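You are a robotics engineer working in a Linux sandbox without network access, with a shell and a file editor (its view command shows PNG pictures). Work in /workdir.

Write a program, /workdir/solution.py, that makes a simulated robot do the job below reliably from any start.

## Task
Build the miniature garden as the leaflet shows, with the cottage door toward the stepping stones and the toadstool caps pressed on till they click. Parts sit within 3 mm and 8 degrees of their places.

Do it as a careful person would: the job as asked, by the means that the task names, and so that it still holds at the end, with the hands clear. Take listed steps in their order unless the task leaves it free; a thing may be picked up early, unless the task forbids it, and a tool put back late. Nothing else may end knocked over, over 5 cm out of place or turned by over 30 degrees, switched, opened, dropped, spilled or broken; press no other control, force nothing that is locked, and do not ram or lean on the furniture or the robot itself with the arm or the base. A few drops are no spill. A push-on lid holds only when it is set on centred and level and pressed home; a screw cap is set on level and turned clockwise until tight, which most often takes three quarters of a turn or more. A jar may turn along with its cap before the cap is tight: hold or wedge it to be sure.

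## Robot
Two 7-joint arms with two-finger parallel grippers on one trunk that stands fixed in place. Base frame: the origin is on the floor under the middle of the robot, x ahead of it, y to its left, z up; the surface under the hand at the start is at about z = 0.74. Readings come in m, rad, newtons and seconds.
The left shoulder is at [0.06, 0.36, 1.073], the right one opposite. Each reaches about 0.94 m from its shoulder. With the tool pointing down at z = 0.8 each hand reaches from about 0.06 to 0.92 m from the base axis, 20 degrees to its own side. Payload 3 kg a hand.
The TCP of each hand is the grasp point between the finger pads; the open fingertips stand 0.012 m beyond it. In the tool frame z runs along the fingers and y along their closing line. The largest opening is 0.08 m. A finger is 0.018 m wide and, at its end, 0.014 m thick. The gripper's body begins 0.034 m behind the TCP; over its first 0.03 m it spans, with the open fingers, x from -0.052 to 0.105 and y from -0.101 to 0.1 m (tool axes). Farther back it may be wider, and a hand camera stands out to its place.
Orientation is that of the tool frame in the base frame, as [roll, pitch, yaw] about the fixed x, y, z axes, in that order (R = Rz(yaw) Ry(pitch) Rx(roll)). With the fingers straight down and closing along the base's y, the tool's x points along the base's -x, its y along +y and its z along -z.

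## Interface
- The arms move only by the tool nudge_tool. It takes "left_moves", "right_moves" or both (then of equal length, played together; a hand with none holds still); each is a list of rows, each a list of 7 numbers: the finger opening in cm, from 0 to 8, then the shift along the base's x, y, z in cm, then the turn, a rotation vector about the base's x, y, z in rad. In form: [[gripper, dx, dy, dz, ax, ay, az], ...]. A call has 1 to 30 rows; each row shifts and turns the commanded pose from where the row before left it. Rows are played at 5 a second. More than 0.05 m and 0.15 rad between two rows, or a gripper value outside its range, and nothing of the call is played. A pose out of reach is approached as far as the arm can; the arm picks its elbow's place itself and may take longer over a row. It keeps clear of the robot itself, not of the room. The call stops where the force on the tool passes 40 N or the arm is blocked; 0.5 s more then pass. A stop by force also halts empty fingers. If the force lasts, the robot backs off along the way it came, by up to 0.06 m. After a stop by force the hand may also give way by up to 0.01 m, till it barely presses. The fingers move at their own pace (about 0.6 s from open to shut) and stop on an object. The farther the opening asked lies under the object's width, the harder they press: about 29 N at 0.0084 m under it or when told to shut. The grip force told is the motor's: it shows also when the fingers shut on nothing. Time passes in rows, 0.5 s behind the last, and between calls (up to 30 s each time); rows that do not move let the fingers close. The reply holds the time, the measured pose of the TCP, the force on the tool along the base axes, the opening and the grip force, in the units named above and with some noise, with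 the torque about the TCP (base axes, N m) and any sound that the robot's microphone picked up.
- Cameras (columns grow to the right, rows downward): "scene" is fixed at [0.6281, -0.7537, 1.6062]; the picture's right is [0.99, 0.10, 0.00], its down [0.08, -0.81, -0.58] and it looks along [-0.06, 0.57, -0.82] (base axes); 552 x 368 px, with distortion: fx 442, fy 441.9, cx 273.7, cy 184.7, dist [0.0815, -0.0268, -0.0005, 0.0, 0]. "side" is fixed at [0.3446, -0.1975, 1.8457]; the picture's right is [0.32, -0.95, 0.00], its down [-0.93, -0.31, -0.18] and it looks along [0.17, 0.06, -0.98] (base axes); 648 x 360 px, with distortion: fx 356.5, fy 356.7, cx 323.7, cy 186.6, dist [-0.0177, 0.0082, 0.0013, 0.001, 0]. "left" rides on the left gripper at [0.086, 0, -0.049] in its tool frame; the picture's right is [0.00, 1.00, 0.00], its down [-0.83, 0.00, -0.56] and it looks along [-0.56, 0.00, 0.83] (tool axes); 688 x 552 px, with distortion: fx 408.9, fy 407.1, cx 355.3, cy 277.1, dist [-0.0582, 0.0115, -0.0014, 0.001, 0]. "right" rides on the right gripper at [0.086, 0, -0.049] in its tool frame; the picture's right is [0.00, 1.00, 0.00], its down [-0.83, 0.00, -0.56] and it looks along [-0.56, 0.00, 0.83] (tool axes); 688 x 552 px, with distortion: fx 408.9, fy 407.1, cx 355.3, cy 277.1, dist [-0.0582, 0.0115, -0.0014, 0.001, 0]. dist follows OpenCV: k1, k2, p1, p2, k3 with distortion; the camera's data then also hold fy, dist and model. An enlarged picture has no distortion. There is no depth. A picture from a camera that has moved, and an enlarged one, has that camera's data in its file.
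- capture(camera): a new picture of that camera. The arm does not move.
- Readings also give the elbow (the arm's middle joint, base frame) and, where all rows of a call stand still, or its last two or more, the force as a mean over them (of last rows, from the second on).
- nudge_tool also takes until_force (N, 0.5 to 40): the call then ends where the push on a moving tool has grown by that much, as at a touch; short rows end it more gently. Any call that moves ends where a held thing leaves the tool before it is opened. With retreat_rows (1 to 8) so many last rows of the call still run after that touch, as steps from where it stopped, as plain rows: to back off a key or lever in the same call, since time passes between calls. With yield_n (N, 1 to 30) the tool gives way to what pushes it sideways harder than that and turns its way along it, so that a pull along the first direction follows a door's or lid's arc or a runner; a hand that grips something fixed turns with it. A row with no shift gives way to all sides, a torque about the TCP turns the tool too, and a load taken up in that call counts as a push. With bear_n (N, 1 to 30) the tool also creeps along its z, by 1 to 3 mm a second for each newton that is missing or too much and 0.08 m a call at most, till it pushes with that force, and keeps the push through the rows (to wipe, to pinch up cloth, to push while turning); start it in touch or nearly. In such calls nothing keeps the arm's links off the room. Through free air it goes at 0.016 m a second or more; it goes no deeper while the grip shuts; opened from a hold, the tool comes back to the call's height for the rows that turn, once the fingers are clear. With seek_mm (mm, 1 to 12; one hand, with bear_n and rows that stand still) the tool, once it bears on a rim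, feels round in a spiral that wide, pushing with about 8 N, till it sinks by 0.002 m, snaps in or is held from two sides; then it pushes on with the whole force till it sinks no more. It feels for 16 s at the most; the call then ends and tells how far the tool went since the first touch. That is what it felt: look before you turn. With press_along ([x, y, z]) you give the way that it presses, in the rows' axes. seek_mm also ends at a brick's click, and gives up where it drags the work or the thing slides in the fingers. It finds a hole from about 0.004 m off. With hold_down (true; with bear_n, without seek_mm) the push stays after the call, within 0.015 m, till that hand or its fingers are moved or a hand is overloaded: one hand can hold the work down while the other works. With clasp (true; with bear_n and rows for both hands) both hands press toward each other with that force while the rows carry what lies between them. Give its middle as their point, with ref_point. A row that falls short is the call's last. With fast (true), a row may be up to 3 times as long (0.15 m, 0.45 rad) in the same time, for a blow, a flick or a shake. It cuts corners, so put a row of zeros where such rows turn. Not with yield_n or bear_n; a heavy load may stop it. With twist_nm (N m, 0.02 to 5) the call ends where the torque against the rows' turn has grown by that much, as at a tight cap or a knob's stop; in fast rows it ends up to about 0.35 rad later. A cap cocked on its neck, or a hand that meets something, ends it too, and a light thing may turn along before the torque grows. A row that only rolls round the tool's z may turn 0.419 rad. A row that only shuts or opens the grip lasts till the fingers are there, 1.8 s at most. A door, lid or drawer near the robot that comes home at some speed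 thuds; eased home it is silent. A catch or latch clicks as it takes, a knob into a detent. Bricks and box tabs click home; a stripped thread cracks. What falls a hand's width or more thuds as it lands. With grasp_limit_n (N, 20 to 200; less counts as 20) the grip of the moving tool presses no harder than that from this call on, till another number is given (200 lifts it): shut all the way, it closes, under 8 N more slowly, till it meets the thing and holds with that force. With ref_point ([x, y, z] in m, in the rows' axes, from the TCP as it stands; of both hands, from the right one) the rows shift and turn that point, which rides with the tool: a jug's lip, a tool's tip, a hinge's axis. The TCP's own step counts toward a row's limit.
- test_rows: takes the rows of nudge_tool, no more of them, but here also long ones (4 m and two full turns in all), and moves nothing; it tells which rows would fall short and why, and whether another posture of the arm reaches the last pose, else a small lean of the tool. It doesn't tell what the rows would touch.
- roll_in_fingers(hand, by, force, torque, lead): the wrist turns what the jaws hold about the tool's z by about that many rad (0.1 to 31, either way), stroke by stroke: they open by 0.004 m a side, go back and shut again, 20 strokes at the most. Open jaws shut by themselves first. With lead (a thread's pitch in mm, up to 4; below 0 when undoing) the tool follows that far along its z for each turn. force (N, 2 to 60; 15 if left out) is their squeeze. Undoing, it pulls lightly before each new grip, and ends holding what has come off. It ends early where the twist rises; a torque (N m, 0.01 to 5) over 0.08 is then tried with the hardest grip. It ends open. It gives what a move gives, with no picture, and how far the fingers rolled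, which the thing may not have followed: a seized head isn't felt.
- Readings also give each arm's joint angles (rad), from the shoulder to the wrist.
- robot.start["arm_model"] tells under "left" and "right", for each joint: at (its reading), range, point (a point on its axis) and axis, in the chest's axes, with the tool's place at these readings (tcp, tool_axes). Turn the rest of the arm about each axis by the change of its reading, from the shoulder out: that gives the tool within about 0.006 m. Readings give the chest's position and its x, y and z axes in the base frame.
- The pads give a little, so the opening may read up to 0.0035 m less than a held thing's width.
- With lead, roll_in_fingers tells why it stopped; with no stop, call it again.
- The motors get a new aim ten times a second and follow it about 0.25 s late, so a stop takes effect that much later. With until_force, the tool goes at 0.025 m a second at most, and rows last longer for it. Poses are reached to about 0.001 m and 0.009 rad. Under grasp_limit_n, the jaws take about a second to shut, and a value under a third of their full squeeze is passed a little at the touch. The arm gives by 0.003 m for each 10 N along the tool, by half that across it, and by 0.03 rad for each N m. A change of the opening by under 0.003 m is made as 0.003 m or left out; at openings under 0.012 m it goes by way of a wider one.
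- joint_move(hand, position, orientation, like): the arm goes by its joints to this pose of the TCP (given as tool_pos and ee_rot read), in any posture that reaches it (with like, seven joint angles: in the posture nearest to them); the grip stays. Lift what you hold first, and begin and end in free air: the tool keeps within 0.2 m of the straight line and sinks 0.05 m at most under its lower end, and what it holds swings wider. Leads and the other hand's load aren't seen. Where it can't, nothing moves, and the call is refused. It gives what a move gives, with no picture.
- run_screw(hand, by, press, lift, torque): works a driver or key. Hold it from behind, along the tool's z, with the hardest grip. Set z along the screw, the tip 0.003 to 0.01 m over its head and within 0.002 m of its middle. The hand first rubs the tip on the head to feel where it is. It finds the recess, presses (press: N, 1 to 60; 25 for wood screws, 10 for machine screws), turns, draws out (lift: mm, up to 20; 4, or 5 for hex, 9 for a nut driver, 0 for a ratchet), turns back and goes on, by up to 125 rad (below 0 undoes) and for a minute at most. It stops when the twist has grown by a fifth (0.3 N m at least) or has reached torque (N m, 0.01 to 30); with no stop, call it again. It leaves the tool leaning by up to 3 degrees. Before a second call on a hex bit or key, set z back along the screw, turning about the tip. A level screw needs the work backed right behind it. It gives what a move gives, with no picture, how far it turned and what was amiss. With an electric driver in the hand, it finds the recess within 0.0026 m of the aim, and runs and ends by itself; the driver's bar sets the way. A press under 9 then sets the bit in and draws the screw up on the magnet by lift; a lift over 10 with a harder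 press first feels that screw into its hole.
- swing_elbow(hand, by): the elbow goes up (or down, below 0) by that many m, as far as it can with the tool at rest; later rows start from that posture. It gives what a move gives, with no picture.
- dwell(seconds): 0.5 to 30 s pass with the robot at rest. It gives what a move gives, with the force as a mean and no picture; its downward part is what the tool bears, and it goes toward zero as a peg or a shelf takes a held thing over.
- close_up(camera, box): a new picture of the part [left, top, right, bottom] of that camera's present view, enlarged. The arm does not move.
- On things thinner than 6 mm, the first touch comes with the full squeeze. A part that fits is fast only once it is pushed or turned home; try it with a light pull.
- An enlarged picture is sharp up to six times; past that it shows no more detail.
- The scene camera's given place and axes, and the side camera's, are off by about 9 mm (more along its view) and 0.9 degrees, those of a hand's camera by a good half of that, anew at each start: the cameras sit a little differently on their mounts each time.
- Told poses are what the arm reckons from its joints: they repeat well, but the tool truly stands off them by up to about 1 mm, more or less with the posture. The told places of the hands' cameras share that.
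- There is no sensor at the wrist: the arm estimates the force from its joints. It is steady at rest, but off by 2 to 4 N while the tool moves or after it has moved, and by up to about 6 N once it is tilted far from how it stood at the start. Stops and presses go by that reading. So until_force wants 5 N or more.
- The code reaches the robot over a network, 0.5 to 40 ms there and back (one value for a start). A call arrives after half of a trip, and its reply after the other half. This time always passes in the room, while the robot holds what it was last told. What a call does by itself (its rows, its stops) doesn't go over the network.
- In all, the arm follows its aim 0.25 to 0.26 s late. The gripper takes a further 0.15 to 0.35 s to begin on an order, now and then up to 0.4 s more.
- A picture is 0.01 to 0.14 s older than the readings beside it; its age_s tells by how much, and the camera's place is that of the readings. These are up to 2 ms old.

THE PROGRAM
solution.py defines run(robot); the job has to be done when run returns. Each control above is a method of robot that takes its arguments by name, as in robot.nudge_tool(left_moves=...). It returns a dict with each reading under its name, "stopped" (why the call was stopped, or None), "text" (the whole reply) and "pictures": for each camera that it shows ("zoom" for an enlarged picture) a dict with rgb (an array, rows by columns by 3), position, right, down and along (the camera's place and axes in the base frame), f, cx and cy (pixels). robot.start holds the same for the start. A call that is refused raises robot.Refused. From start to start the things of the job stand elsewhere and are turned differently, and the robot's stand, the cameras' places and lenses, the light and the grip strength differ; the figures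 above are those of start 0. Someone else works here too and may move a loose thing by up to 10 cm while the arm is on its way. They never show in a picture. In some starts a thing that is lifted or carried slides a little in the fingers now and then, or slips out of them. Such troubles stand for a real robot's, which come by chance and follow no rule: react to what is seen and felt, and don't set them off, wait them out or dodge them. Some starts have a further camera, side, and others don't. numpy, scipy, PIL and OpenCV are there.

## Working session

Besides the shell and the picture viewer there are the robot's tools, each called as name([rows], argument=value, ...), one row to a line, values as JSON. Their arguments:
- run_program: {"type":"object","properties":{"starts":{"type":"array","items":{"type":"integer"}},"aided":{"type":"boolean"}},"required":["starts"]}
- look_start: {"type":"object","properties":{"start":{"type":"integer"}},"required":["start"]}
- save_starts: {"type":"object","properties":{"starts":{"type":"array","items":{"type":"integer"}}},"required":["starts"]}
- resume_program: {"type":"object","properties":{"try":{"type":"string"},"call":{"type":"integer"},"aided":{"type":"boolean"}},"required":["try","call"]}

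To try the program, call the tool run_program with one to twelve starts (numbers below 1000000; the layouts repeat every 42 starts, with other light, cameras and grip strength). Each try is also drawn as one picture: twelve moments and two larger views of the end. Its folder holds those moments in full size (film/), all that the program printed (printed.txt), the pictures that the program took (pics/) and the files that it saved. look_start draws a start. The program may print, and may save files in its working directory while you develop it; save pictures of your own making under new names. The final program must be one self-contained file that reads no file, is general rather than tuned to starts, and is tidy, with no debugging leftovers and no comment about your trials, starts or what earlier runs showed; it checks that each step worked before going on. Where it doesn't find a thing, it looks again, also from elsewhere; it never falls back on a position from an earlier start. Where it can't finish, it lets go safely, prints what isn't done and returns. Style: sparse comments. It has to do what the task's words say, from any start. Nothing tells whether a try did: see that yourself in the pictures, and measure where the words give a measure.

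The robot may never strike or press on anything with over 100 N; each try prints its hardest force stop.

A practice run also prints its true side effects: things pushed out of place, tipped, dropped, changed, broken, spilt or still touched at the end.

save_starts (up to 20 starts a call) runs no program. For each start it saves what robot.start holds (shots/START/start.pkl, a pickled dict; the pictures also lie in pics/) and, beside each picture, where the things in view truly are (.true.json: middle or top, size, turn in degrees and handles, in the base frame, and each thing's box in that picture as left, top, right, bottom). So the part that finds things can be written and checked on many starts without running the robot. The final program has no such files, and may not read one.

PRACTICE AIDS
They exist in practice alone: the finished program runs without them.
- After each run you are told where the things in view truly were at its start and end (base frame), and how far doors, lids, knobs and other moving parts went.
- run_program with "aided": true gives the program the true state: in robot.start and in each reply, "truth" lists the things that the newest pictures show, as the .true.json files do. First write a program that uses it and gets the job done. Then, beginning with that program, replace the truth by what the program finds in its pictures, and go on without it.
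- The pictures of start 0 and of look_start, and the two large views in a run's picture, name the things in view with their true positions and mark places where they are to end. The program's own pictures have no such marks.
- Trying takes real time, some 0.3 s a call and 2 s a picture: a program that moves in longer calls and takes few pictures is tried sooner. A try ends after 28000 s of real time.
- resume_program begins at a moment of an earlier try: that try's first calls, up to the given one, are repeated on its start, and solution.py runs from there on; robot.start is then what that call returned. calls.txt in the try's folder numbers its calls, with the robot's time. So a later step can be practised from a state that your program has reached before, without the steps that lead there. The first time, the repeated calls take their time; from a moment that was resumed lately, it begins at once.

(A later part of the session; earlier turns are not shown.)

View /tmp/m_grip.png

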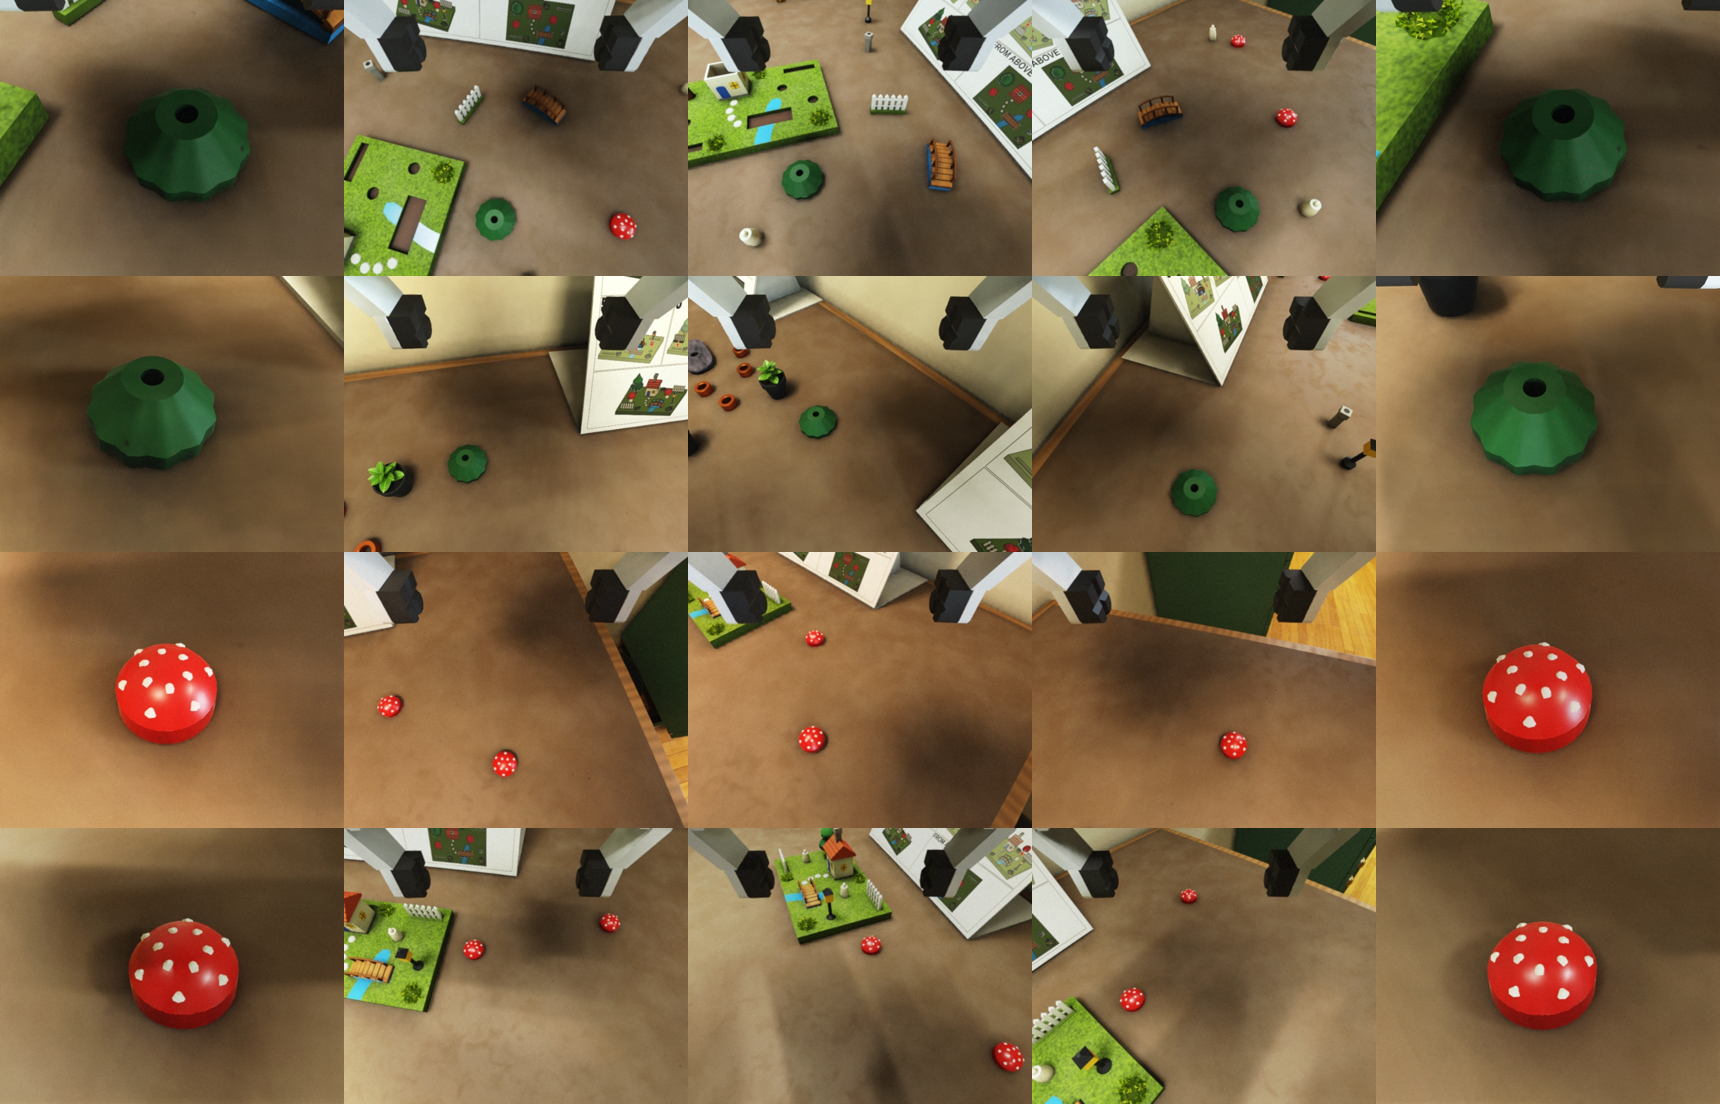

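run_program(starts=[168,253,173,174,217,178,137,180,139,140,141,142])

```text
start 168: the program ran to its end; ended at 1113 s after 506 calls; force stops 2, the hardest at 40 N; side effects: none; picture: runs/040_start168/film.png
truly, at the start (base frame, m): garden base middle [0.564, -0.077, 0.752], turned -172.0 degrees; cottage middle [0.629, 0.252, 0.766], turned -146.0 degrees; footbridge middle [0.746, -0.201, 0.758], turned 96.0 degrees; picket fence middle [0.909, -0.34, 0.758], turned 165.0 degrees; picket fence middle [0.765, -0.311, 0.758], turned -11.0 degrees; fir trunk middle [0.574, 0.054, 0.774], turned -117.0 degrees; toadstool stem middle [0.396, -0.145, 0.757], turned -74.0 degrees; toadstool stem middle [0.58, -0.369, 0.757], turned -89.0 degrees; lamp post middle [0.674, 0.113, 0.773], turned -114.0 degrees; cottage roof middle [0.576, 0.155, 0.755], turned 115.0 degrees; chimney middle [0.383, -0.009, 0.759], turned 2.0 degrees; lower fir tier middle [0.819, 0.229, 0.752], turned -128.0 degrees; fir top middle [0.746, 0.041, 0.761], turned 179.0 degrees; toadstool cap middle [0.685, -0.36, 0.749], turned -10.0 degrees; toadstool cap middle [0.678, -0.465, 0.749], turned 117.0 degrees; spout middle [0.56, 0.395, 0.754], turned -90.0 degrees
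truly, at the end (base frame, m): garden base middle [0.564, -0.077, 0.752], turned -172.0 degrees; cottage middle [0.589, -0.115, 0.776], turned -172.0 degrees; footbridge middle [0.746, -0.201, 0.758], turned 96.0 degrees; picket fence middle [0.909, -0.34, 0.758], turned 165.0 degrees; picket fence middle [0.765, -0.311, 0.758], turned -11.0 degrees; fir trunk middle [0.663, -0.109, 0.784], turned -100.0 degrees; toadstool stem middle [0.396, -0.145, 0.757], turned -74.0 degrees; toadstool stem middle [0.58, -0.369, 0.757], turned -89.0 degrees; lamp post middle [0.674, 0.113, 0.773], turned -114.0 degrees; cottage roof middle [0.576, 0.155, 0.755], turned 115.0 degrees; chimney middle [0.383, -0.009, 0.759], turned 2.0 degrees; lower fir tier middle [0.449, 0.099, 0.752], turned -82.0 degrees; fir top middle [0.746, 0.041, 0.761], turned 179.0 degrees; toadstool cap middle [0.685, -0.36, 0.749], turned -10.0 degrees; toadstool cap middle [0.678, -0.465, 0.749], turned 117.0 degrees; middle slate middle [0.623, 0.6, 0.745], turned -90.0 degrees
Trying again: the left arm was stopped: stopped in row 8 (left hand): the force on the tool changed by as much as was asked; the commanded pose now lies on the row's line, as far along as the tool got.
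Trying again: the left arm was stopped: stopped in row 7 (left hand): the force on the tool changed by as much as was asked; the commanded pose now lies on the row's line, as far along as the tool got.
Trying again: the left arm was stopped: stopped in row 8 (left hand): the force on the tool changed by as much as was asked; the commanded pose now lies on the row's line, as far along as the tool got.
Trying again: the left arm was stopped: stopped in row 8 (left hand): the force on the tool changed by as much as was asked; the commanded pose now lies on the row's line, as far along as the tool got.
Trying again: the lower fir tier was not gripped well.
Stopped: too many attempts have failed.
Not done: lower fir tier, cottage roof, fir top, chimney, footbridge, lamp post, picket fence, picket fence, toadstool stem, toadstool stem, toadstool cap, toadstool cap

start 253: the program ran to its end; ended at 705 s after 362 calls; force stops 0; side effects: none; picture: runs/040_start253/film.png
truly, at the start (base frame, m): garden base middle [0.518, -0.123, 0.752], turned -8.0 degrees; cottage middle [0.542, 0.046, 0.766], turned -27.0 degrees; footbridge middle [0.763, -0.392, 0.758], turned 104.0 degrees; picket fence middle [0.678, -0.359, 0.758], turned -64.0 degrees; picket fence middle [0.583, -0.564, 0.758], turned -158.0 degrees; fir trunk middle [0.709, -0.003, 0.774], turned -112.0 degrees; toadstool stem middle [0.95, -0.371, 0.757], turned -146.0 degrees; toadstool stem middle [0.536, -0.366, 0.757], turned 120.0 degrees; lamp post middle [0.638, 0.09, 0.773], turned -78.0 degrees; cottage roof middle [0.452, 0.042, 0.755], turned -81.0 degrees; chimney middle [0.374, 0.122, 0.759], turned -167.0 degrees; lower fir tier middle [0.729, 0.224, 0.752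], turned -41.0 degrees; fir top middle [0.629, 0.181, 0.761], turned 133.0 degrees; toadstool cap middle [0.466, -0.333, 0.749], turned -45.0 degrees; toadstool cap middle [0.647, -0.271, 0.749], turned -164.0 degrees; spout middle [0.56, 0.345, 0.754], turned -90.0 degrees
truly, at the end (base frame, m): garden base middle [0.519, -0.123, 0.752], turned -8.0 degrees; cottage middle [0.504, -0.08, 0.776], turned -8.0 degrees; footbridge middle [0.547, -0.168, 0.768], turned 172.0 degrees; picket fence middle [0.423, -0.176, 0.768], turned -8.0 degrees; picket fence middle [0.618, -0.07, 0.768], turned -8.0 degrees; fir trunk middle [0.432, -0.066, 0.784], turned -129.0 degrees; toadstool stem middle [0.579, -0.11, 0.767], turned 1.0 degrees; toadstool stem middle [0.425, -0.126, 0.767], turned 161.0 degrees; lamp post middle [0.619, -0.157, 0.783], turned -98.0 degrees; cottage roof middle [0.504, -0.08, 0.81], turned -8.0 degrees; chimney middle [0.504, -0.08, 0.829], turned 172.0 degrees; lower fir tier middle [0.433, -0.065, 0.792], turned -97.0 degrees; fir top middle [0.432, -0.065, 0.825], turned 122.0 degrees; toadstool cap middle [0.579, -0.11, 0.788], turned -43.0 degrees; toadstool cap middle [0.425, -0.126, 0.788], turned -111.0 degrees; middle slate middle [0.623, 0.55, 0.745], turned -90.0 degrees
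The garden is built.

start 173: the program ran to its end; ended at 983 s after 490 calls; force stops 0; side effects: none; picture: runs/040_start173/film.png
truly, at the start (base frame, m): garden base middle [0.655, -0.08, 0.752], turned -90.0 degrees; cottage middle [0.674, 0.168, 0.766], turned -158.0 degrees; footbridge middle [0.728, -0.357, 0.758], turned -33.0 degrees; picket fence middle [0.469, -0.242, 0.758], turned 50.0 degrees; picket fence middle [0.553, -0.297, 0.758], turned 169.0 degrees; fir trunk middle [0.574, 0.121, 0.774], turned -116.0 degrees; toadstool stem middle [0.506, -0.086, 0.757], turned -164.0 degrees; toadstool stem middle [0.772, -0.482, 0.757], turned 30.0 degrees; lamp post middle [0.797, 0.165, 0.773], turned -113.0 degrees; cottage roof middle [0.453, 0.156, 0.755], turned -111.0 degrees; chimney middle [0.512, 0.039, 0.759], turned 43.0 degrees; lower fir tier middle [0.687, 0.319, 0.752], turned 124.0 degrees; fir top middle [0.756, 0.093, 0.761], turned -104.0 degrees; toadstool cap middle [0.703, -0.28, 0.749], turned -16.0 degrees; toadstool cap middle [0.721, -0.42, 0.749], turned 1.0 degrees; spout middle [0.61, 0.395, 0.754], turned -90.0 degrees
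truly, at the end (base frame, m): garden base middle [0.655, -0.08, 0.752], turned -90.0 degrees; cottage middle [0.695, -0.06, 0.776], turned -91.0 degrees; footbridge middle [0.616, -0.115, 0.768], turned 90.0 degrees; picket fence middle [0.721, -0.172, 0.768], turned -90.0 degrees; picket fence middle [0.589, 0.008, 0.768], turned -90.0 degrees; fir trunk middle [0.7, 0.014, 0.784], turned -126.0 degrees; toadstool stem middle [0.64, 0.012, 0.767], turned -40.0 degrees; toadstool stem middle [0.677, -0.138, 0.767], turned 6.0 degrees; lamp post middle [0.635, -0.184, 0.783], turned 180.0 degrees; cottage roof middle [0.695, -0.06, 0.81], turned -91.0 degrees; chimney middle [0.696, -0.059, 0.829], turned -1.0 degrees; lower fir tier middle [0.7, 0.013, 0.792], turned 121.0 degrees; fir top middle [0.7, 0.014, 0.825], turned -99.0 degrees; toadstool cap middle [0.677, -0.138, 0.788], turned 32.0 degrees; toadstool cap middle [0.64, 0.012, 0.788], turned -29.0 degrees; largest slate middle [0.59, 0.585, 0.745], turned -90.0 degrees
Trying again: the right arm was stopped: stopped in row 25 (right hand): the held thing left the tool; the commanded pose is now the measured one.
Trying again: the left arm was stopped: stopped in row 3 (left hand): the held thing left the tool; the commanded pose is now the measured one.
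Trying again: the toadstool cap is not where it was.
The garden is built.

start 174: the program ran to its end; ended at 722 s after 363 calls; force stops 0; side effects: none; picture: runs/040_start174/film.png
truly, at the start (base frame, m): garden base middle [0.649, -0.094, 0.752], turned -167.0 degrees; cottage middle [0.338, 0.127, 0.766], turned 138.0 degrees; footbridge middle [0.588, -0.387, 0.758], turned -57.0 degrees; picket fence middle [0.817, -0.502, 0.758], turned 87.0 degrees; picket fence middle [0.719, -0.297, 0.758], turned 140.0 degrees; fir trunk middle [0.7, 0.099, 0.774], turned -88.0 degrees; toadstool stem middle [0.735, -0.485, 0.757], turned 115.0 degrees; toadstool stem middle [0.582, -0.284, 0.757], turned -69.0 degrees; lamp post middle [0.744, 0.06, 0.773], turned -92.0 degrees; cottage roof middle [0.544, 0.175, 0.755], turned 73.0 degrees; chimney middle [0.755, 0.155, 0.759], turned 103.0 degrees; lower fir tier middle [0.57, 0.072, 0.752], turned 128.0 degrees; fir top middle [0.639, 0.253, 0.761], turned 173.0 degrees; toadstool cap middle [0.454, -0.188, 0.749], turned 12.0 degrees; toadstool cap middle [0.905, -0.319, 0.749], turned -91.0 degrees
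truly, at the end (base frame, m): garden base middle [0.649, -0.094, 0.752], turned -167.0 degrees; cottage middle [0.678, -0.129, 0.776], turned -167.0 degrees; footbridge middle [0.606, -0.063, 0.768], turned -167.0 degrees; picket fence middle [0.721, -0.01, 0.768], turned 13.0 degrees; picket fence middle [0.574, -0.18, 0.768], turned -167.0 degrees; fir trunk middle [0.751, -0.118, 0.784], turned -100.0 degrees; toadstool stem middle [0.598, -0.128, 0.767], turned 93.0 degrees; toadstool stem middle [0.736, -0.059, 0.767], turned -95.0 degrees; lamp post middle [0.543, -0.097, 0.783], turned -166.0 degrees; cottage roof middle [0.678, -0.129, 0.81], turned 13.0 degrees; chimney middle [0.678, -0.129, 0.829], turned -167.0 degrees; lower fir tier middle [0.751, -0.117, 0.792], turned 93.0 degrees; fir top middle [0.751, -0.118, 0.825], turned -177.0 degrees; toadstool cap middle [0.736, -0.059, 0.788], turned 64.0 degrees; toadstool cap middle [0.598, -0.128, 0.788], turned 156.0 degrees; middle slate middle [0.623, 0.6, 0.745], turned -90.0 degrees
The garden is built.

start 217: the program ran to its end; ended at 872 s after 410 calls; force stops 0; side effects: none; picture: runs/040_start217/film.png
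truly, at the start (base frame, m): garden base middle [0.559, -0.055, 0.752], turned 155.0 degrees; cottage middle [0.938, 0.273, 0.766], turned 167.0 degrees; footbridge middle [0.592, -0.26, 0.758], turned 134.0 degrees; picket fence middle [0.737, -0.394, 0.758], turned 123.0 degrees; picket fence middle [0.802, -0.32, 0.758], turned 128.0 degrees; fir trunk middle [0.721, 0.192, 0.774], turned -123.0 degrees; toadstool stem middle [0.928, -0.299, 0.757], turned 161.0 degrees; toadstool stem middle [0.829, -0.38, 0.757], turned -138.0 degrees; lamp post middle [0.654, 0.228, 0.773], turned -103.0 degrees; cottage roof middle [0.617, 0.329, 0.755], turned 85.0 degrees; chimney middle [0.562, 0.357, 0.759], turned 118.0 degrees; lower fir tier middle [0.511, 0.151, 0.752], turned -36.0 degrees; fir top middle [0.458, 0.277, 0.761], turned -110.0 degrees; toadstool cap middle [0.719, -0.468, 0.749], turned -108.0 degrees; toadstool cap middle [0.713, -0.227, 0.749], turned 123.0 degrees; spout middle [0.61, 0.445, 0.754], turned -90.0 degrees
truly, at the end (base frame, m): garden base middle [0.559, -0.055, 0.752], turned 155.0 degrees; cottage middle [0.56, -0.101, 0.776], turned 155.0 degrees; footbridge middle [0.544, -0.005, 0.768], turned 155.0 degrees; picket fence middle [0.667, -0.033, 0.768], turned 155.0 degrees; picket fence middle [0.447, -0.077, 0.768], turned 155.0 degrees; fir trunk middle [0.625, -0.136, 0.784], turned -152.0 degrees; toadstool stem middle [0.497, -0.05, 0.767], turned -44.0 degrees; toadstool stem middle [0.648, -0.081, 0.767], turned 68.0 degrees; lamp post middle [0.473, 0.007, 0.783], turned -115.0 degrees; cottage roof middle [0.56, -0.101, 0.81], turned -25.0 degrees; chimney middle [0.56, -0.101, 0.829], turned 66.0 degrees;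 lower fir tier middle [0.625, -0.135, 0.792], turned -55.0 degrees; fir top middle [0.625, -0.136, 0.825], turned -145.0 degrees; toadstool cap middle [0.648, -0.081, 0.788], turned -64.0 degrees; toadstool cap middle [0.497, -0.05, 0.788], turned 108.0 degrees; plant cup middle [0.685, 0.452, 0.773], turned -90.0 degrees
The garden is built.

start 178: the program ran to its end; ended at 1067 s after 484 calls; force stops 0; side effects: none; picture: runs/040_start178/film.png
truly, at the start (base frame, m): garden base middle [0.512, 0.042, 0.752], turned -53.0 degrees; cottage middle [0.751, 0.115, 0.766], turned 149.0 degrees; footbridge middle [0.736, -0.052, 0.758], turned 22.0 degrees; picket fence middle [0.593, -0.338, 0.758], turned -7.0 degrees; picket fence middle [0.754, -0.282, 0.758], turned 105.0 degrees; fir trunk middle [0.72, 0.191, 0.774], turned -123.0 degrees; toadstool stem middle [0.687, 0.098, 0.757], turned 82.0 degrees; toadstool stem middle [0.804, -0.244, 0.757], turned -6.0 degrees; lamp post middle [0.839, 0.2, 0.773], turned -87.0 degrees; cottage roof middle [0.741, 0.292, 0.755], turned -159.0 degrees; chimney middle [0.701, 0.025, 0.759], turned -7.0 degrees; lower fir tier middle [0.647, 0.251, 0.752], turned -97.0 degrees; fir top middle [0.823, -0.012, 0.761], turned 119.0 degrees; toadstool cap middle [0.741, -0.418, 0.749], turned 33.0 degrees; toadstool cap middle [0.717, -0.181, 0.749], turned -24.0 degrees; spout middle [0.61, 0.445, 0.754], turned -90.0 degrees
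truly, at the end (base frame, m): garden base middle [0.512, 0.042, 0.752], turned -53.0 degrees; cottage middle [0.532, 0.082, 0.776], turned -53.0 degrees; footbridge middle [0.501, -0.01, 0.768], turned -53.0 degrees; picket fence middle [0.62, 0.008, 0.768], turned 127.0 degrees; picket fence middle [0.407, 0.073, 0.768], turned -53.0 degrees; fir trunk middle [0.492, 0.144, 0.784], turned -131.0 degrees; toadstool stem middle [0.565, 0.008, 0.767], turned 79.0 degrees; toadstool stem middle [0.444, 0.106, 0.767], turned -14.0 degrees; lamp post middle [0.558, -0.053, 0.783], turned -143.0 degrees; cottage roof middle [0.532, 0.082, 0.81], turned 127.0 degrees; chimney middle [0.532, 0.081, 0.829], turned 127.0 degrees; lower fir tier middle [0.491, 0.144, 0.792], turned -104.0 degrees; fir top middle [0.491, 0.144, 0.825], turned -23.0 degrees; toadstool cap middle [0.565, 0.008, 0.788], turned 100.0 degrees; toadstool cap middle [0.444, 0.106, 0.788], turned -47.0 degrees; plant cup middle [0.685, 0.452, 0.773], turned -90.0 degrees
Trying again: the right arm was stopped: stopped in row 13 (right hand): the held thing left the tool; the commanded pose is now the measured one.
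Trying again: the picket fence has shifted in the hand.
The garden is built.

start 137: the program ran to its end; ended at 879 s after 429 calls; force stops 0; side effects: none; picture: runs/040_start137/film.png
truly, at the start (base frame, m): garden base middle [0.653, -0.109, 0.752], turned -174.0 degrees; cottage middle [0.577, 0.064, 0.766], turned -72.0 degrees; footbridge middle [0.538, -0.471, 0.758], turned -71.0 degrees; picket fence middle [0.641, -0.39, 0.758], turned 68.0 degrees; picket fence middle [0.47, -0.119, 0.758], turned 94.0 degrees; fir trunk middle [0.674, 0.1, 0.774], turned -76.0 degrees; toadstool stem middle [0.712, -0.256, 0.757], turned -88.0 degrees; toadstool stem middle [0.696, -0.351, 0.757], turned -91.0 degrees; lamp post middle [0.624, 0.123, 0.773], turned -123.0 degrees; cottage roof middle [0.624, 0.194, 0.755], turned -115.0 degrees; chimney middle [0.407, 0.083, 0.759], turned -114.0 degrees; lower fir tier middle [0.424, 0.001, 0.752], turned 47.0 degrees; fir top middle [0.605, 0.309, 0.761], turned -164.0 degrees; toadstool cap middle [0.761, -0.425, 0.749], turned 144.0 degrees; toadstool cap middle [0.842, -0.428, 0.749], turned -149.0 degrees; spout middle [0.56, 0.395, 0.754], turned -90.0 degrees
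truly, at the end (base frame, m): garden base middle [0.653, -0.109, 0.752], turned -174.0 degrees; cottage middle [0.678, -0.147, 0.776], turned -174.0 degrees; footbridge middle [0.614, -0.073, 0.768], turned -174.0 degrees; picket fence middle [0.569, -0.184, 0.768], turned 6.0 degrees; picket fence middle [0.734, -0.034, 0.768], turned 6.0 degrees; fir trunk middle [0.752, -0.144, 0.784], turned -99.0 degrees; toadstool stem middle [0.597, -0.137, 0.767], turned -76.0 degrees; toadstool stem middle [0.744, -0.085, 0.767], turned -20.0 degrees; lamp post middle [0.548, -0.099, 0.783], turned -174.0 degrees; cottage roof middle [0.678, -0.147, 0.81], turned 6.0 degrees; chimney middle [0.678, -0.147, 0.829], turned -174.0 degrees; lower fir tier middle [0.752, -0.144, 0.792], turned 7.0 degrees; fir top middle [0.753, -0.144, 0.825], turned 56.0 degrees; toadstool cap middle [0.597, -0.137, 0.788], turned 175.0 degrees; toadstool cap middle [0.744, -0.085, 0.788], turned -79.0 degrees; middle slate middle [0.623, 0.6, 0.745], turned -90.0 degrees
Trying again: the right arm was stopped: stopped in row 12 (right hand): the held thing left the tool; the commanded pose is now the measured one.
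The garden is built.

start 180: the program ran to its end; ended at 832 s after 408 calls; force stops 0; side effects: none; picture: runs/040_start180/film.png
truly, at the start (base frame, m): garden base middle [0.673, 0.011, 0.752], turned -171.0 degrees; cottage middle [0.936, 0.355, 0.766], turned -135.0 degrees; footbridge middle [0.834, -0.277, 0.758], turned 72.0 degrees; picket fence middle [0.59, -0.312, 0.758], turned -7.0 degrees; picket fence middle [0.947, -0.318, 0.758], turned 170.0 degrees; fir trunk middle [0.835, 0.179, 0.774], turned -119.0 degrees; toadstool stem middle [0.756, 0.188, 0.757], turned -34.0 degrees; toadstool stem middle [0.763, -0.249, 0.757], turned 37.0 degrees; lamp post middle [0.824, 0.294, 0.773], turned -127.0 degrees; cottage roof middle [0.607, 0.167, 0.755], turned 149.0 degrees; chimney middle [0.595, 0.458, 0.759], turned 37.0 degrees; lower fir tier middle [0.754, 0.287, 0.752], turned 71.0 degrees; fir top middle [0.677, 0.419, 0.761], turned -20.0 degrees; toadstool cap middle [0.684, -0.209, 0.749], turned -174.0 degrees; toadstool cap middle [0.759, -0.178, 0.749], turned 96.0 degrees; spout middle [0.66, 0.495, 0.754], turned -90.0 degrees
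truly, at the end (base frame, m): garden base middle [0.673, 0.011, 0.752], turned -171.0 degrees; cottage middle [0.7, -0.026, 0.776], turned -171.0 degrees; footbridge middle [0.633, 0.044, 0.768], turned 9.0 degrees; picket fence middle [0.75, 0.089, 0.768], turned -171.0 degrees; picket fence middle [0.593, -0.069, 0.768], turned 9.0 degrees; fir trunk middle [0.773, -0.02, 0.784], turned -136.0 degrees; toadstool stem middle [0.762, 0.04, 0.767], turned -135.0 degrees; toadstool stem middle [0.62, -0.02, 0.767], turned -6.0 degrees; lamp post middle [0.567, 0.014, 0.783], turned -81.0 degrees; cottage roof middle [0.7, -0.026, 0.81], turned 9.0 degrees; chimney middle [0.7, -0.026, 0.829], turned 9.0 degrees; lower fir tier middle [0.773, -0.019, 0.792], turned 49.0 degrees; fir top middle [0.773, -0.02, 0.825], turned -131.0 degrees; toadstool cap middle [0.62, -0.02, 0.788], turned -149.0 degrees; toadstool cap middle [0.762, 0.04, 0.788], turned 160.0 degrees; smallest slate middle [0.645, 0.565, 0.745], turned -90.0 degrees
Trying again: the toadstool cap is not where it was.
The garden is built.

start 139: the program ran to its end; ended at 684 s after 358 calls; force stops 0; side effects: none; picture: runs/040_start139/film.png
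truly, at the start (base frame, m): garden base middle [0.426, -0.052, 0.752], turned 36.0 degrees; cottage middle [0.5, 0.162, 0.766], turned 133.0 degrees; footbridge middle [0.545, -0.258, 0.758], turned -50.0 degrees; picket fence middle [0.689, -0.021, 0.758], turned 175.0 degrees; picket fence middle [0.68, -0.277, 0.758], turned -125.0 degrees; fir trunk middle [0.562, 0.159, 0.774], turned -122.0 degrees; toadstool stem middle [0.766, -0.088, 0.757], turned 152.0 degrees; toadstool stem middle [0.488, -0.288, 0.757], turned -7.0 degrees; lamp post middle [0.731, 0.229, 0.773], turned -95.0 degrees; cottage roof middle [0.701, 0.064, 0.755], turned 26.0 degrees; chimney middle [0.763, 0.252, 0.759], turned 8.0 degrees; lower fir tier middle [0.655, 0.274, 0.752], turned 58.0 degrees; fir top middle [0.477, 0.358, 0.761], turned -46.0 degrees; toadstool cap middle [0.76, -0.005, 0.749], turned 177.0 degrees; toadstool cap middle [0.636, -0.079, 0.749], turned 93.0 degrees; spout middle [0.56, 0.445, 0.754], turned -90.0 degrees
truly, at the end (base frame, m): garden base middle [0.426, -0.052, 0.752], turned 36.0 degrees; cottage middle [0.386, -0.031, 0.776], turned 36.0 degrees; footbridge middle [0.478, -0.063, 0.768], turned -144.0 degrees; picket fence middle [0.395, -0.158, 0.768], turned 37.0 degrees; picket fence middle [0.462, 0.056, 0.768], turned 36.0 degrees; fir trunk middle [0.324, -0.071, 0.784], turned -151.0 degrees; toadstool stem middle [0.46, 0.0, 0.767], turned -61.0 degrees; toadstool stem middle [0.36, -0.118, 0.767], turned -120.0 degrees; lamp post middle [0.522, -0.007, 0.783], turned -144.0 degrees; cottage roof middle [0.386, -0.032, 0.81], turned 36.0 degrees; chimney middle [0.387, -0.032, 0.829], turned 36.0 degrees; lower fir tier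 middle [0.323, -0.071, 0.792], turned 68.0 degrees; fir top middle [0.323, -0.071, 0.825], turned -134.0 degrees; toadstool cap middle [0.46, 0.0, 0.788], turned 179.0 degrees; toadstool cap middle [0.36, -0.118, 0.788], turned 80.0 degrees; plant cup middle [0.635, 0.452, 0.773], turned -90.0 degrees
The garden is built.

start 140: the program ran to its end; ended at 673 s after 350 calls; force stops 0; side effects: none; picture: runs/040_start140/film.png
truly, at the start (base frame, m): garden base middle [0.605, 0.02, 0.752], turned -90.0 degrees; cottage middle [0.395, 0.066, 0.766], turned -154.0 degrees; footbridge middle [0.731, -0.286, 0.758], turned 171.0 degrees; picket fence middle [0.653, -0.264, 0.758], turned -133.0 degrees; picket fence middle [0.492, -0.172, 0.758], turned 37.0 degrees; fir trunk middle [0.576, 0.199, 0.774], turned -61.0 degrees; toadstool stem middle [0.81, -0.274, 0.757], turned -29.0 degrees; toadstool stem middle [0.565, -0.26, 0.757], turned -113.0 degrees; lamp post middle [0.653, 0.293, 0.773], turned -66.0 degrees; cottage roof middle [0.349, 0.214, 0.755], turned -23.0 degrees; chimney middle [0.657, 0.257, 0.759], turned 122.0 degrees; lower fir tier middle [0.526, 0.273, 0.752], turned -131.0 degrees; fir top middle [0.739, -0.078, 0.761], turned -46.0 degrees; toadstool cap middle [0.677, -0.194, 0.749], turned 102.0 degrees; toadstool cap middle [0.539, -0.338, 0.749], turned 103.0 degrees; leaflet middle [0.904, 0.015, 0.873], turned -87.0 degrees
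truly, at the end (base frame, m): garden base middle [0.605, 0.02, 0.752], turned -90.0 degrees; cottage middle [0.646, 0.04, 0.776], turned -90.0 degrees; footbridge middle [0.565, -0.015, 0.768], turned -90.0 degrees; picket fence middle [0.671, -0.072, 0.768], turned -90.0 degrees; picket fence middle [0.539, 0.108, 0.768], turned 90.0 degrees; fir trunk middle [0.65, 0.114, 0.784], turned -65.0 degrees; toadstool stem middle [0.59, 0.113, 0.767], turned -29.0 degrees; toadstool stem middle [0.627, -0.038, 0.767], turned -159.0 degrees; lamp post middle [0.585, -0.084, 0.783], turned -92.0 degrees; cottage roof middle [0.646, 0.041, 0.81], turned -90.0 degrees; chimney middle [0.646, 0.041, 0.829], turned 90.0 degrees; lower fir tier middle [0.65, 0.113, 0.792], turned -149.0 degrees; fir top middle [0.65, 0.113, 0.825], turned 50.0 degrees; toadstool cap middle [0.59, 0.113, 0.788], turned 37.0 degrees; toadstool cap middle [0.627, -0.038, 0.788], turned 133.0 degrees; plant cup middle [0.635, 0.502, 0.773], turned -90.0 degrees
Trying again: the footbridge is not where it was.
The garden is built.

start 141: the program ran to its end; ended at 811 s after 398 calls; force stops 0; side effects: none; picture: runs/040_start141/film.png
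truly, at the start (base frame, m): garden base middle [0.593, 0.02, 0.752], turned 100.0 degrees; cottage middle [0.422, 0.349, 0.766], turned 174.0 degrees; footbridge middle [0.871, -0.247, 0.758], turned 35.0 degrees; picket fence middle [0.751, 0.022, 0.758], turned -179.0 degrees; picket fence middle [0.395, 0.001, 0.758], turned -120.0 degrees; fir trunk middle [0.538, 0.208, 0.774], turned -94.0 degrees; toadstool stem middle [0.681, -0.3, 0.757], turned -30.0 degrees; toadstool stem middle [0.575, -0.375, 0.757], turned -114.0 degrees; lamp post middle [0.724, 0.325, 0.773], turned -103.0 degrees; cottage roof middle [0.856, 0.348, 0.755], turned 66.0 degrees; chimney middle [0.363, 0.155, 0.759], turned 132.0 degrees; lower fir tier middle [0.591, 0.295, 0.752], turned -166.0 degrees; fir top middle [0.7, 0.211, 0.761], turned -47.0 degrees; toadstool cap middle [0.746, -0.164, 0.749], turned 49.0 degrees; toadstool cap middle [0.499, -0.272, 0.749], turned -104.0 degrees; leaflet middle [0.911, 0.03, 0.873], turned -91.0 degrees
truly, at the end (base frame, m): garden base middle [0.594, 0.02, 0.752], turned 100.0 degrees; cottage middle [0.558, -0.007, 0.776], turned 99.0 degrees; footbridge middle [0.627, 0.061, 0.768], turned 100.0 degrees; picket fence middle [0.513, 0.099, 0.768], turned 100.0 degrees; picket fence middle [0.673, -0.057, 0.768], turned 99.0 degrees; fir trunk middle [0.565, -0.081, 0.784], turned -115.0 degrees; toadstool stem middle [0.624, -0.069, 0.767], turned 115.0 degrees; toadstool stem middle [0.562, 0.073, 0.767], turned 41.0 degrees; lamp post middle [0.596, 0.125, 0.783], turned -80.0 degrees; cottage roof middle [0.558, -0.007, 0.81], turned 99.0 degrees; chimney middle [0.558, -0.008, 0.829], turned -171.0 degrees; lower fir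 tier middle [0.565, -0.081, 0.792], turned 151.0 degrees; fir top middle [0.565, -0.081, 0.825], turned -50.0 degrees; toadstool cap middle [0.624, -0.069, 0.788], turned 43.0 degrees; toadstool cap middle [0.562, 0.073, 0.788], turned -104.0 degrees; plant cup middle [0.635, 0.502, 0.773], turned -90.0 degrees
Trying again: the cottage is not where it was.
The garden is built.

start 142: the program ran to its end; ended at 673 s after 346 calls; force stops 0; side effects: none; picture: runs/040_start142/film.png
truly, at the start (base frame, m): garden base middle [0.536, 0.016, 0.752], turned -170.0 degrees; cottage middle [0.69, 0.351, 0.766], turned 116.0 degrees; footbridge middle [0.785, -0.259, 0.758], turned 1.0 degrees; picket fence middle [0.724, -0.093, 0.758], turned 59.0 degrees; picket fence middle [0.554, -0.319, 0.758], turned 125.0 degrees; fir trunk middle [0.628, 0.181, 0.774], turned -79.0 degrees; toadstool stem middle [0.49, -0.186, 0.757], turned 34.0 degrees; toadstool stem middle [0.614, -0.163, 0.757], turned 57.0 degrees; lamp post middle [0.706, 0.212, 0.773], turned -110.0 degrees; cottage roof middle [0.78, 0.054, 0.755], turned 126.0 degrees; chimney middle [0.605, 0.395, 0.759], turned -139.0 degrees; lower fir tier middle [0.806, 0.295, 0.752], turned -103.0 degrees; fir top middle [0.497, 0.177, 0.761], turned 50.0 degrees; toadstool cap middle [0.562, -0.148, 0.749], turned 3.0 degrees; toadstool cap middle [0.81, -0.04, 0.749], turned -79.0 degrees; spout middle [0.61, 0.445, 0.754], turned -90.0 degrees
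truly, at the end (base frame, m): garden base middle [0.536, 0.016, 0.752], turned -170.0 degrees; cottage middle [0.563, -0.019, 0.776], turned -170.0 degrees; footbridge middle [0.495, 0.049, 0.768], turned 11.0 degrees; picket fence middle [0.611, 0.097, 0.768], turned -169.0 degrees; picket fence middle [0.458, -0.065, 0.768], turned -169.0 degrees; fir trunk middle [0.636, -0.011, 0.784], turned -89.0 degrees; toadstool stem middle [0.624, 0.048, 0.767], turned 80.0 degrees; toadstool stem middle [0.483, -0.015, 0.767], turned 32.0 degrees; lamp post middle [0.43, 0.017, 0.783], turned -170.0 degrees; cottage roof middle [0.563, -0.02, 0.81], turned 10.0 degrees; chimney middle [0.563, -0.02, 0.829], turned -169.0 degrees; lower fir tier middle [0.636, -0.011, 0.792], turned -140.0 degrees; fir top middle [0.636, -0.011, 0.825], turned 60.0 degrees; toadstool cap middle [0.624, 0.048, 0.788], turned 38.0 degrees; toadstool cap middle [0.483, -0.015, 0.788], turned -114.0 degrees; plant cup middle [0.685, 0.452, 0.773], turned -90.0 degrees
The garden is built.
```

View /workdir/runs/040_start168/film.png

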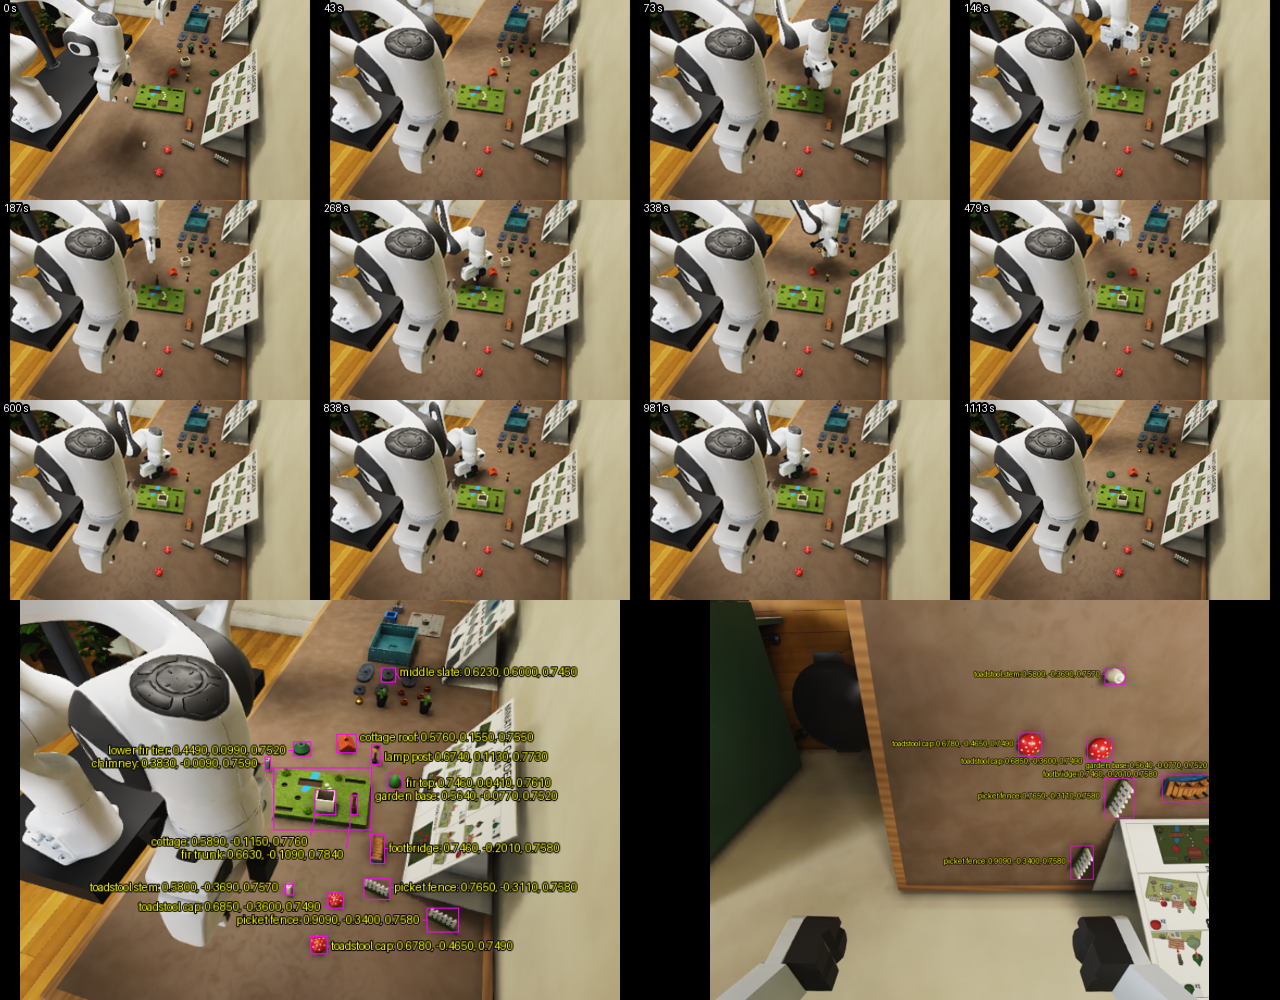

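```bash
cd /workdir; sed -n 95,200p runs/040_start168/calls.txt | awk '{printf "%s %s %s; ", $1,$2,substr($4,1,3)}'; echo; cat src/d_arm.py | sed -n 150,326p
```

```text
95 220.6 nud; 96 222.4 nud; 97 224.5 nud; 98 227.7 nud; 99 229.3 nud; 100 229.4 cap; 101 232.5 nud; 102 232.5 cap; 103 236.8 nud; 104 236.9 cap; 105 243.3 nud; 106 243.4 clo; 107 245.2 nud; 108 247.3 nud; 109 249.2 nud; 110 252.8 nud; 111 252.8 clo; 112 253.1 clo; 113 256.2 nud; 114 258.0 nud; 115 258.9 nud; 116 262.9 nud; 117 263.9 nud; 118 265.6 nud; 119 267.8 nud; 120 270.9 nud; 121 272.5 nud; 122 272.6 cap; 123 275.7 nud; 124 275.8 cap; 125 280.1 nud; 126 280.1 cap; 127 286.8 nud; 128 286.9 clo; 129 288.7 nud; 130 290.9 nud; 131 292.6 nud; 132 296.1 nud; 133 296.2 clo; 134 296.4 clo; 135 303.1 nud; 136 303.2 cap; 137 303.3 clo; 138 303.7 clo; 139 310.1 nud; 140 311.1 nud; 141 313.2 nud; 142 314.1 nud; 143 315.9 nud; 144 318.0 nud; 145 321.1 nud; 146 321.2 clo; 147 324.9 nud; 148 325.0 cap; 149 328.9 nud; 150 328.9 clo; 151 331.0 nud; 152 332.9 nud; 153 334.9 nud; 154 338.4 nud; 155 338.5 clo; 156 343.0 nud; 157 343.1 cap; 158 343.3 clo; 159 345.6 nud; 160 346.5 nud; 161 348.2 nud; 162 350.5 nud; 163 350.6 cap; 164 350.7 clo; 165 352.9 nud; 166 353.9 nud; 167 355.5 nud; 168 358.0 nud; 169 358.1 cap; 170 358.2 clo; 171 360.4 nud; 172 361.4 nud; 173 363.0 nud; 174 365.5 nud; 175 365.6 cap; 176 365.8 clo; 177 368.1 nud; 178 369.1 nud; 179 371.2 nud; 180 372.2 nud; 181 374.1 nud; 182 376.2 nud; 183 379.4 nud; 184 379.4 clo; 185 383.9 nud; 186 383.9 clo; 187 385.8 nud; 188 387.7 nud; 189 389.7 nud; 190 391.4 nud; 191 393.2 nud; 192 393.2 clo; 193 394.2 clo; 194 405.9 nud; 195 407.6 nud; 196 408.5 nud; 197 412.7 nud; 198 413.6 nud; 199 415.6 nud; 200 417.7 nud; 
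    offset takes what the arm tells into the frame that both arms share; tint is the mat's colour in this camera.
    """

    def __init__(self, robot, side):
        start = robot.start
        chest = pose(np.array(start["chest position"]) * 1000, np.array(start["chest axes"]).T)
        self.robot, self.side, self.sign = robot, side, 1 if side == "left" else -1
        self.chain = Chain(start["arm_model"][side], chest)
        self.rest = pose((600, 560 * self.sign, 1100), hand_rot(0))
        self.lens, self.mount, self.offset, self.bias, self.gaps = LENS, np.eye(4), np.zeros(3), np.zeros(3), []
        self.part, self.grasp, self.held, self.attitude = None, None, None, None
        self.grip, self.heard, self.misses, self.tint = 80.0, "", 0, np.zeros(3)
        self.read(start)
        self.aim, self.trail = self.tool, []

    def call(self, control, **arguments):
        try:
            return getattr(self.robot, control)(**arguments)
        except self.robot.Refused as refusal:
            raise Mishap(f"{control} was refused: {refusal}") from None

    def read(self, reply):
        rot = Rotation.from_euler("xyz", reply[self.side + "_ee_rot"]).as_matrix()
        self.tool = pose(np.array(reply[self.side + "_tool_pos"]) * 1000 + self.bias, rot)
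        self.opening = reply[self.side + "_opening"] * 1000
        self.force = np.array(reply[self.side + "_ft_force"])
        self.joints = np.array(reply[self.side + "_joint angles"])
        self.elbow = np.array(reply[self.side + "_elbow"]) * 1000
        self.heard += str(reply.get("heard", ""))

    def bearing(self, place):
        return np.arctan2(*(place - self.chain.shoulder)[1::-1])

    def rebias(self, by):
        self.bias, self.tool, self.aim = self.bias + by, shifted(self.tool, by), shifted(self.aim, by)

    def reconcile(self, camera):
        """Splits the gaps between the told places of camera and tool into a bias of the readings and a shift of the lens."""
        gap = camera[:3, 3] - (self.tool @ LENS)[:3, 3] + self.bias - self.offset
        self.gaps.append(np.c_[np.eye(3), camera[:3, :3], gap])
        rows = np.vstack([*self.gaps, 0.1 * np.eye(6, 7)])
        self.rebias(np.linalg.lstsq(rows[:, :6], rows[:, 6], rcond=None)[0][:3] + self.offset - self.bias)
        self.lens = inv(self.tool) @ camera

    def play(self, poses, grip=None, **options):
        """Moves through the poses, one row each; returns why it was stopped, or None."""
        self.grip = self.grip if grip is None else grip
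        for first in range(0, len(poses), 30):
            way = [self.aim, *poses[first:first + 30]]
            rows = [[self.grip / 10, *(b[:3, 3] - a[:3, 3]) / 10, *turn_of(b @ inv(a))] for a, b in zip(way, way[1:])]
            reply = self.call("nudge_tool", **{self.side + "_moves": np.array(rows).tolist()}, **options)
            self.read(reply)
            self.aim = way[-1]
            if reply["stopped"] or norm(self.aim[:3, 3] - self.tool[:3, 3]) > 14 + norm(self.force) / 2:
                note("stopped", reply["stopped"], self.force, self.opening)
                self.aim = self.tool
                return reply["stopped"] or "fell short"
        return None

    def settle(self):
        """Takes part of what is left between aim and tool in free air as drift of the aim."""
        gap = np.r_[self.tool[:3, 3] - self.aim[:3, 3], turn_of(self.tool @ inv(self.aim))]
        self.aim = twisted(self.aim, gap * (0.3 if norm(gap[:3]) < 2 else 1), self.aim[:3, 3])

    def raise_elbow(self):
        """Brings the arm back toward the posture for which its way is planned."""
        q, _ = self.chain.solve(self.tool[None])
        if norm(self.chain.forward(q)[2][0, 3] - self.elbow) > 70:
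            note("swing", self.joints, q[0])
            self.read(self.call("swing_elbow", hand=self.side, by=0.2))
            self.aim = self.tool
            self.play([self.aim] * 2)

    def line(self, *goals, step=12, grip=None, **options):
        poses, last = [], self.aim
        for goal in goals:
            poses += [last] * bool(poses) + self.chain.between(last, goal, step, 0.06)
            last = goal
        return self.play(poses + [last] * (not options), grip, **options)

    def glide(self, *goals, **options):
        stopped = self.line(*goals, **options)
        if stopped:
            raise Mishap(f"the {self.side} arm was stopped: {stopped}", self.tool[:3, 3])
        self.settle()

    def enter(self, goal, grip=None):
        """Goes on into a narrow place."""
        self.glide(goal, step=12 if grip else 5, grip=grip, **({} if grip else {"until_force": 10}))
        self.trail.append(goal)

    def bear(self, goal, force, step=2):
        """Goes toward the goal till the hand pushes with the force."""
        stopped = self.line(goal, step=step, until_force=force)
        if self.part is not None and (self.opening < 1.5 or "left the tool" in str(stopped)):
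            raise Mishap(f"the {self.part.kind.name} left the hand")

    def press(self, tool, force):
        """Pushes straight down at a tool pose, harder and harder, till something snaps or the force is reached."""
        for _ in range(7):
            if "snap" in self.heard or self.force[2] > force:
                break
            drift = (self.tool[:3, 3] - tool[:3, 3]) * (1, 1, 0)
            self.bear(shifted(self.aim, -0.6 * drift - UP * np.clip((force - self.force[2]) / 3, 2, 5)), 20, 1.5)
            note("press", self.tool[:3, 3] - tool[:3, 3], self.force, self.heard)

    def set_grip(self, grip):
        return self.play([self.aim] * 5, grip)

    def load(self):
        """The box in the tool's frame that the held part fills."""
        if self.part is None:
            return None
        points = carry(self.held, self.part.kind.cloud)
        return np.c_[points.min(0), points.max(0)]

    def cloud(self):
        """Points spread over the hand, its load and the forearm."""
        boxes = self.chain.body if self.part is None else [*self.chain.body, self.load()]
        sphere = np.vstack([ring(55 * np.cos(a), 55 * np.sin(a), 16) for a in np.linspace(-1.4, 1.4, 8)])
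        balls = self.chain.balls(self.joints[None])[0]
        return np.vstack([carry(self.tool, hand_cloud(self.opening, boxes)), *(balls[:, None] + sphere)])

    def parked(self):
        return norm(self.aim - self.rest) < 20

    def look(self, points=None):
        """A picture from the hand's camera, enlarged round the points if there are any."""
        if points is None:
            picture = self.call("capture", camera=self.side)["pictures"][self.side]
        else:
            whole = View(self.robot.start["pictures"][self.side])
            whole.T = self.tool @ self.lens @ self.mount
            pixels = np.clip(whole.project(points), 0, whole.size)
            half = whole.size / 2 * np.clip((np.ptp(pixels, axis=0) / whole.size).max() * 1.1, 0.17, 1)
            middle = np.clip((pixels.min(0) + pixels.max(0)) / 2, half, whole.size - half)
            frame = np.r_[middle - half, middle + half].astype(int).tolist()
            picture = self.call("close_up", camera=self.side, box=frame)["pictures"]["zoom"]
        view = View(picture, self.mount, self.offset)
        self.reconcile(view.told)
        view.tint = self.tint
        view.blockers = [(fingers_shape(max(self.opening, 0), 1.0 if self.mount[:3, 3].any() else 5.0), self.tool)]
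        if self.part is not None:
            view.blockers.append((self.part.kind.shape, self.tool @ self.held))
        return view

    def find_load(self, viewer=None):
        """Sees how the part sits between the fingers, where it may have slid and swung; returns whether it was found.

        viewer: the arm whose camera is to look, if not this one.
        """
        kind, now, viewer = self.part.kind, self.tool @ self.held, viewer or self
        around = carry(now, corners([kind.bounds(4)]))
        view, unmoved = viewer.look(around), [(0, 0, aside) for aside in (0, -1.2, 1.2)]
        share, held = self.fit_load(view, unmoved, 1)
        if share < 0.86:
            view = viewer.look(np.vstack([carry(now, corners([kind.bounds(12)])), around - UP * 28]))
            guesses = itertools.product((0, 8, 16, 24), (0, -0.25, 0.25, -0.5, 0.5, -0.8, 0.8), [0])
            near, far = self.fit_load(view, unmoved, 1), self.fit_load(view, guesses, 2)
            share, held = far if far[0] > max(near[0] + 0.03, 0.72) else near
        note("held", held[:3, 3] - self.held[:3, 3], deg(turn_of(held @ inv(self.held))), "tilt", deg(tilt_of(self.tool @ held)), share, viewer.side, views=[view], part=(kind, self.tool @ held))
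        if share > 0.65:
            self.held = held
        return share > 0.65

    def fit_load(self, view, guesses, slack):
        """The best fit, as share and pose in the tool's frame, from guesses of the part's slide, swing and shift aside."""
        kind, tool, pads, results = self.part.kind, self.tool, carry(self.tool, (0, 0, PAD_AHEAD)), []
        spread = np.array([1.5 * slack, 0.5, slack, 0.01, 0.04 * slack, 0.015])
        view.blockers = [(fingers_shape(self.opening, 1.0), tool)]
        for slide, swing, aside in guesses:
            T = twisted(shifted(tool @ self.held, -UP * slide), np.kron((aside, swing), tool[:3, 1]), pads)
            T, share = fit([view], kind.edges, T, pads, kind.shape.radius, spread, tool[:3, :3])
            results.append((share, inv(tool) @ T))
            if share > 0.92:
                break
        return max(results, key=lambda result: result[0])
```

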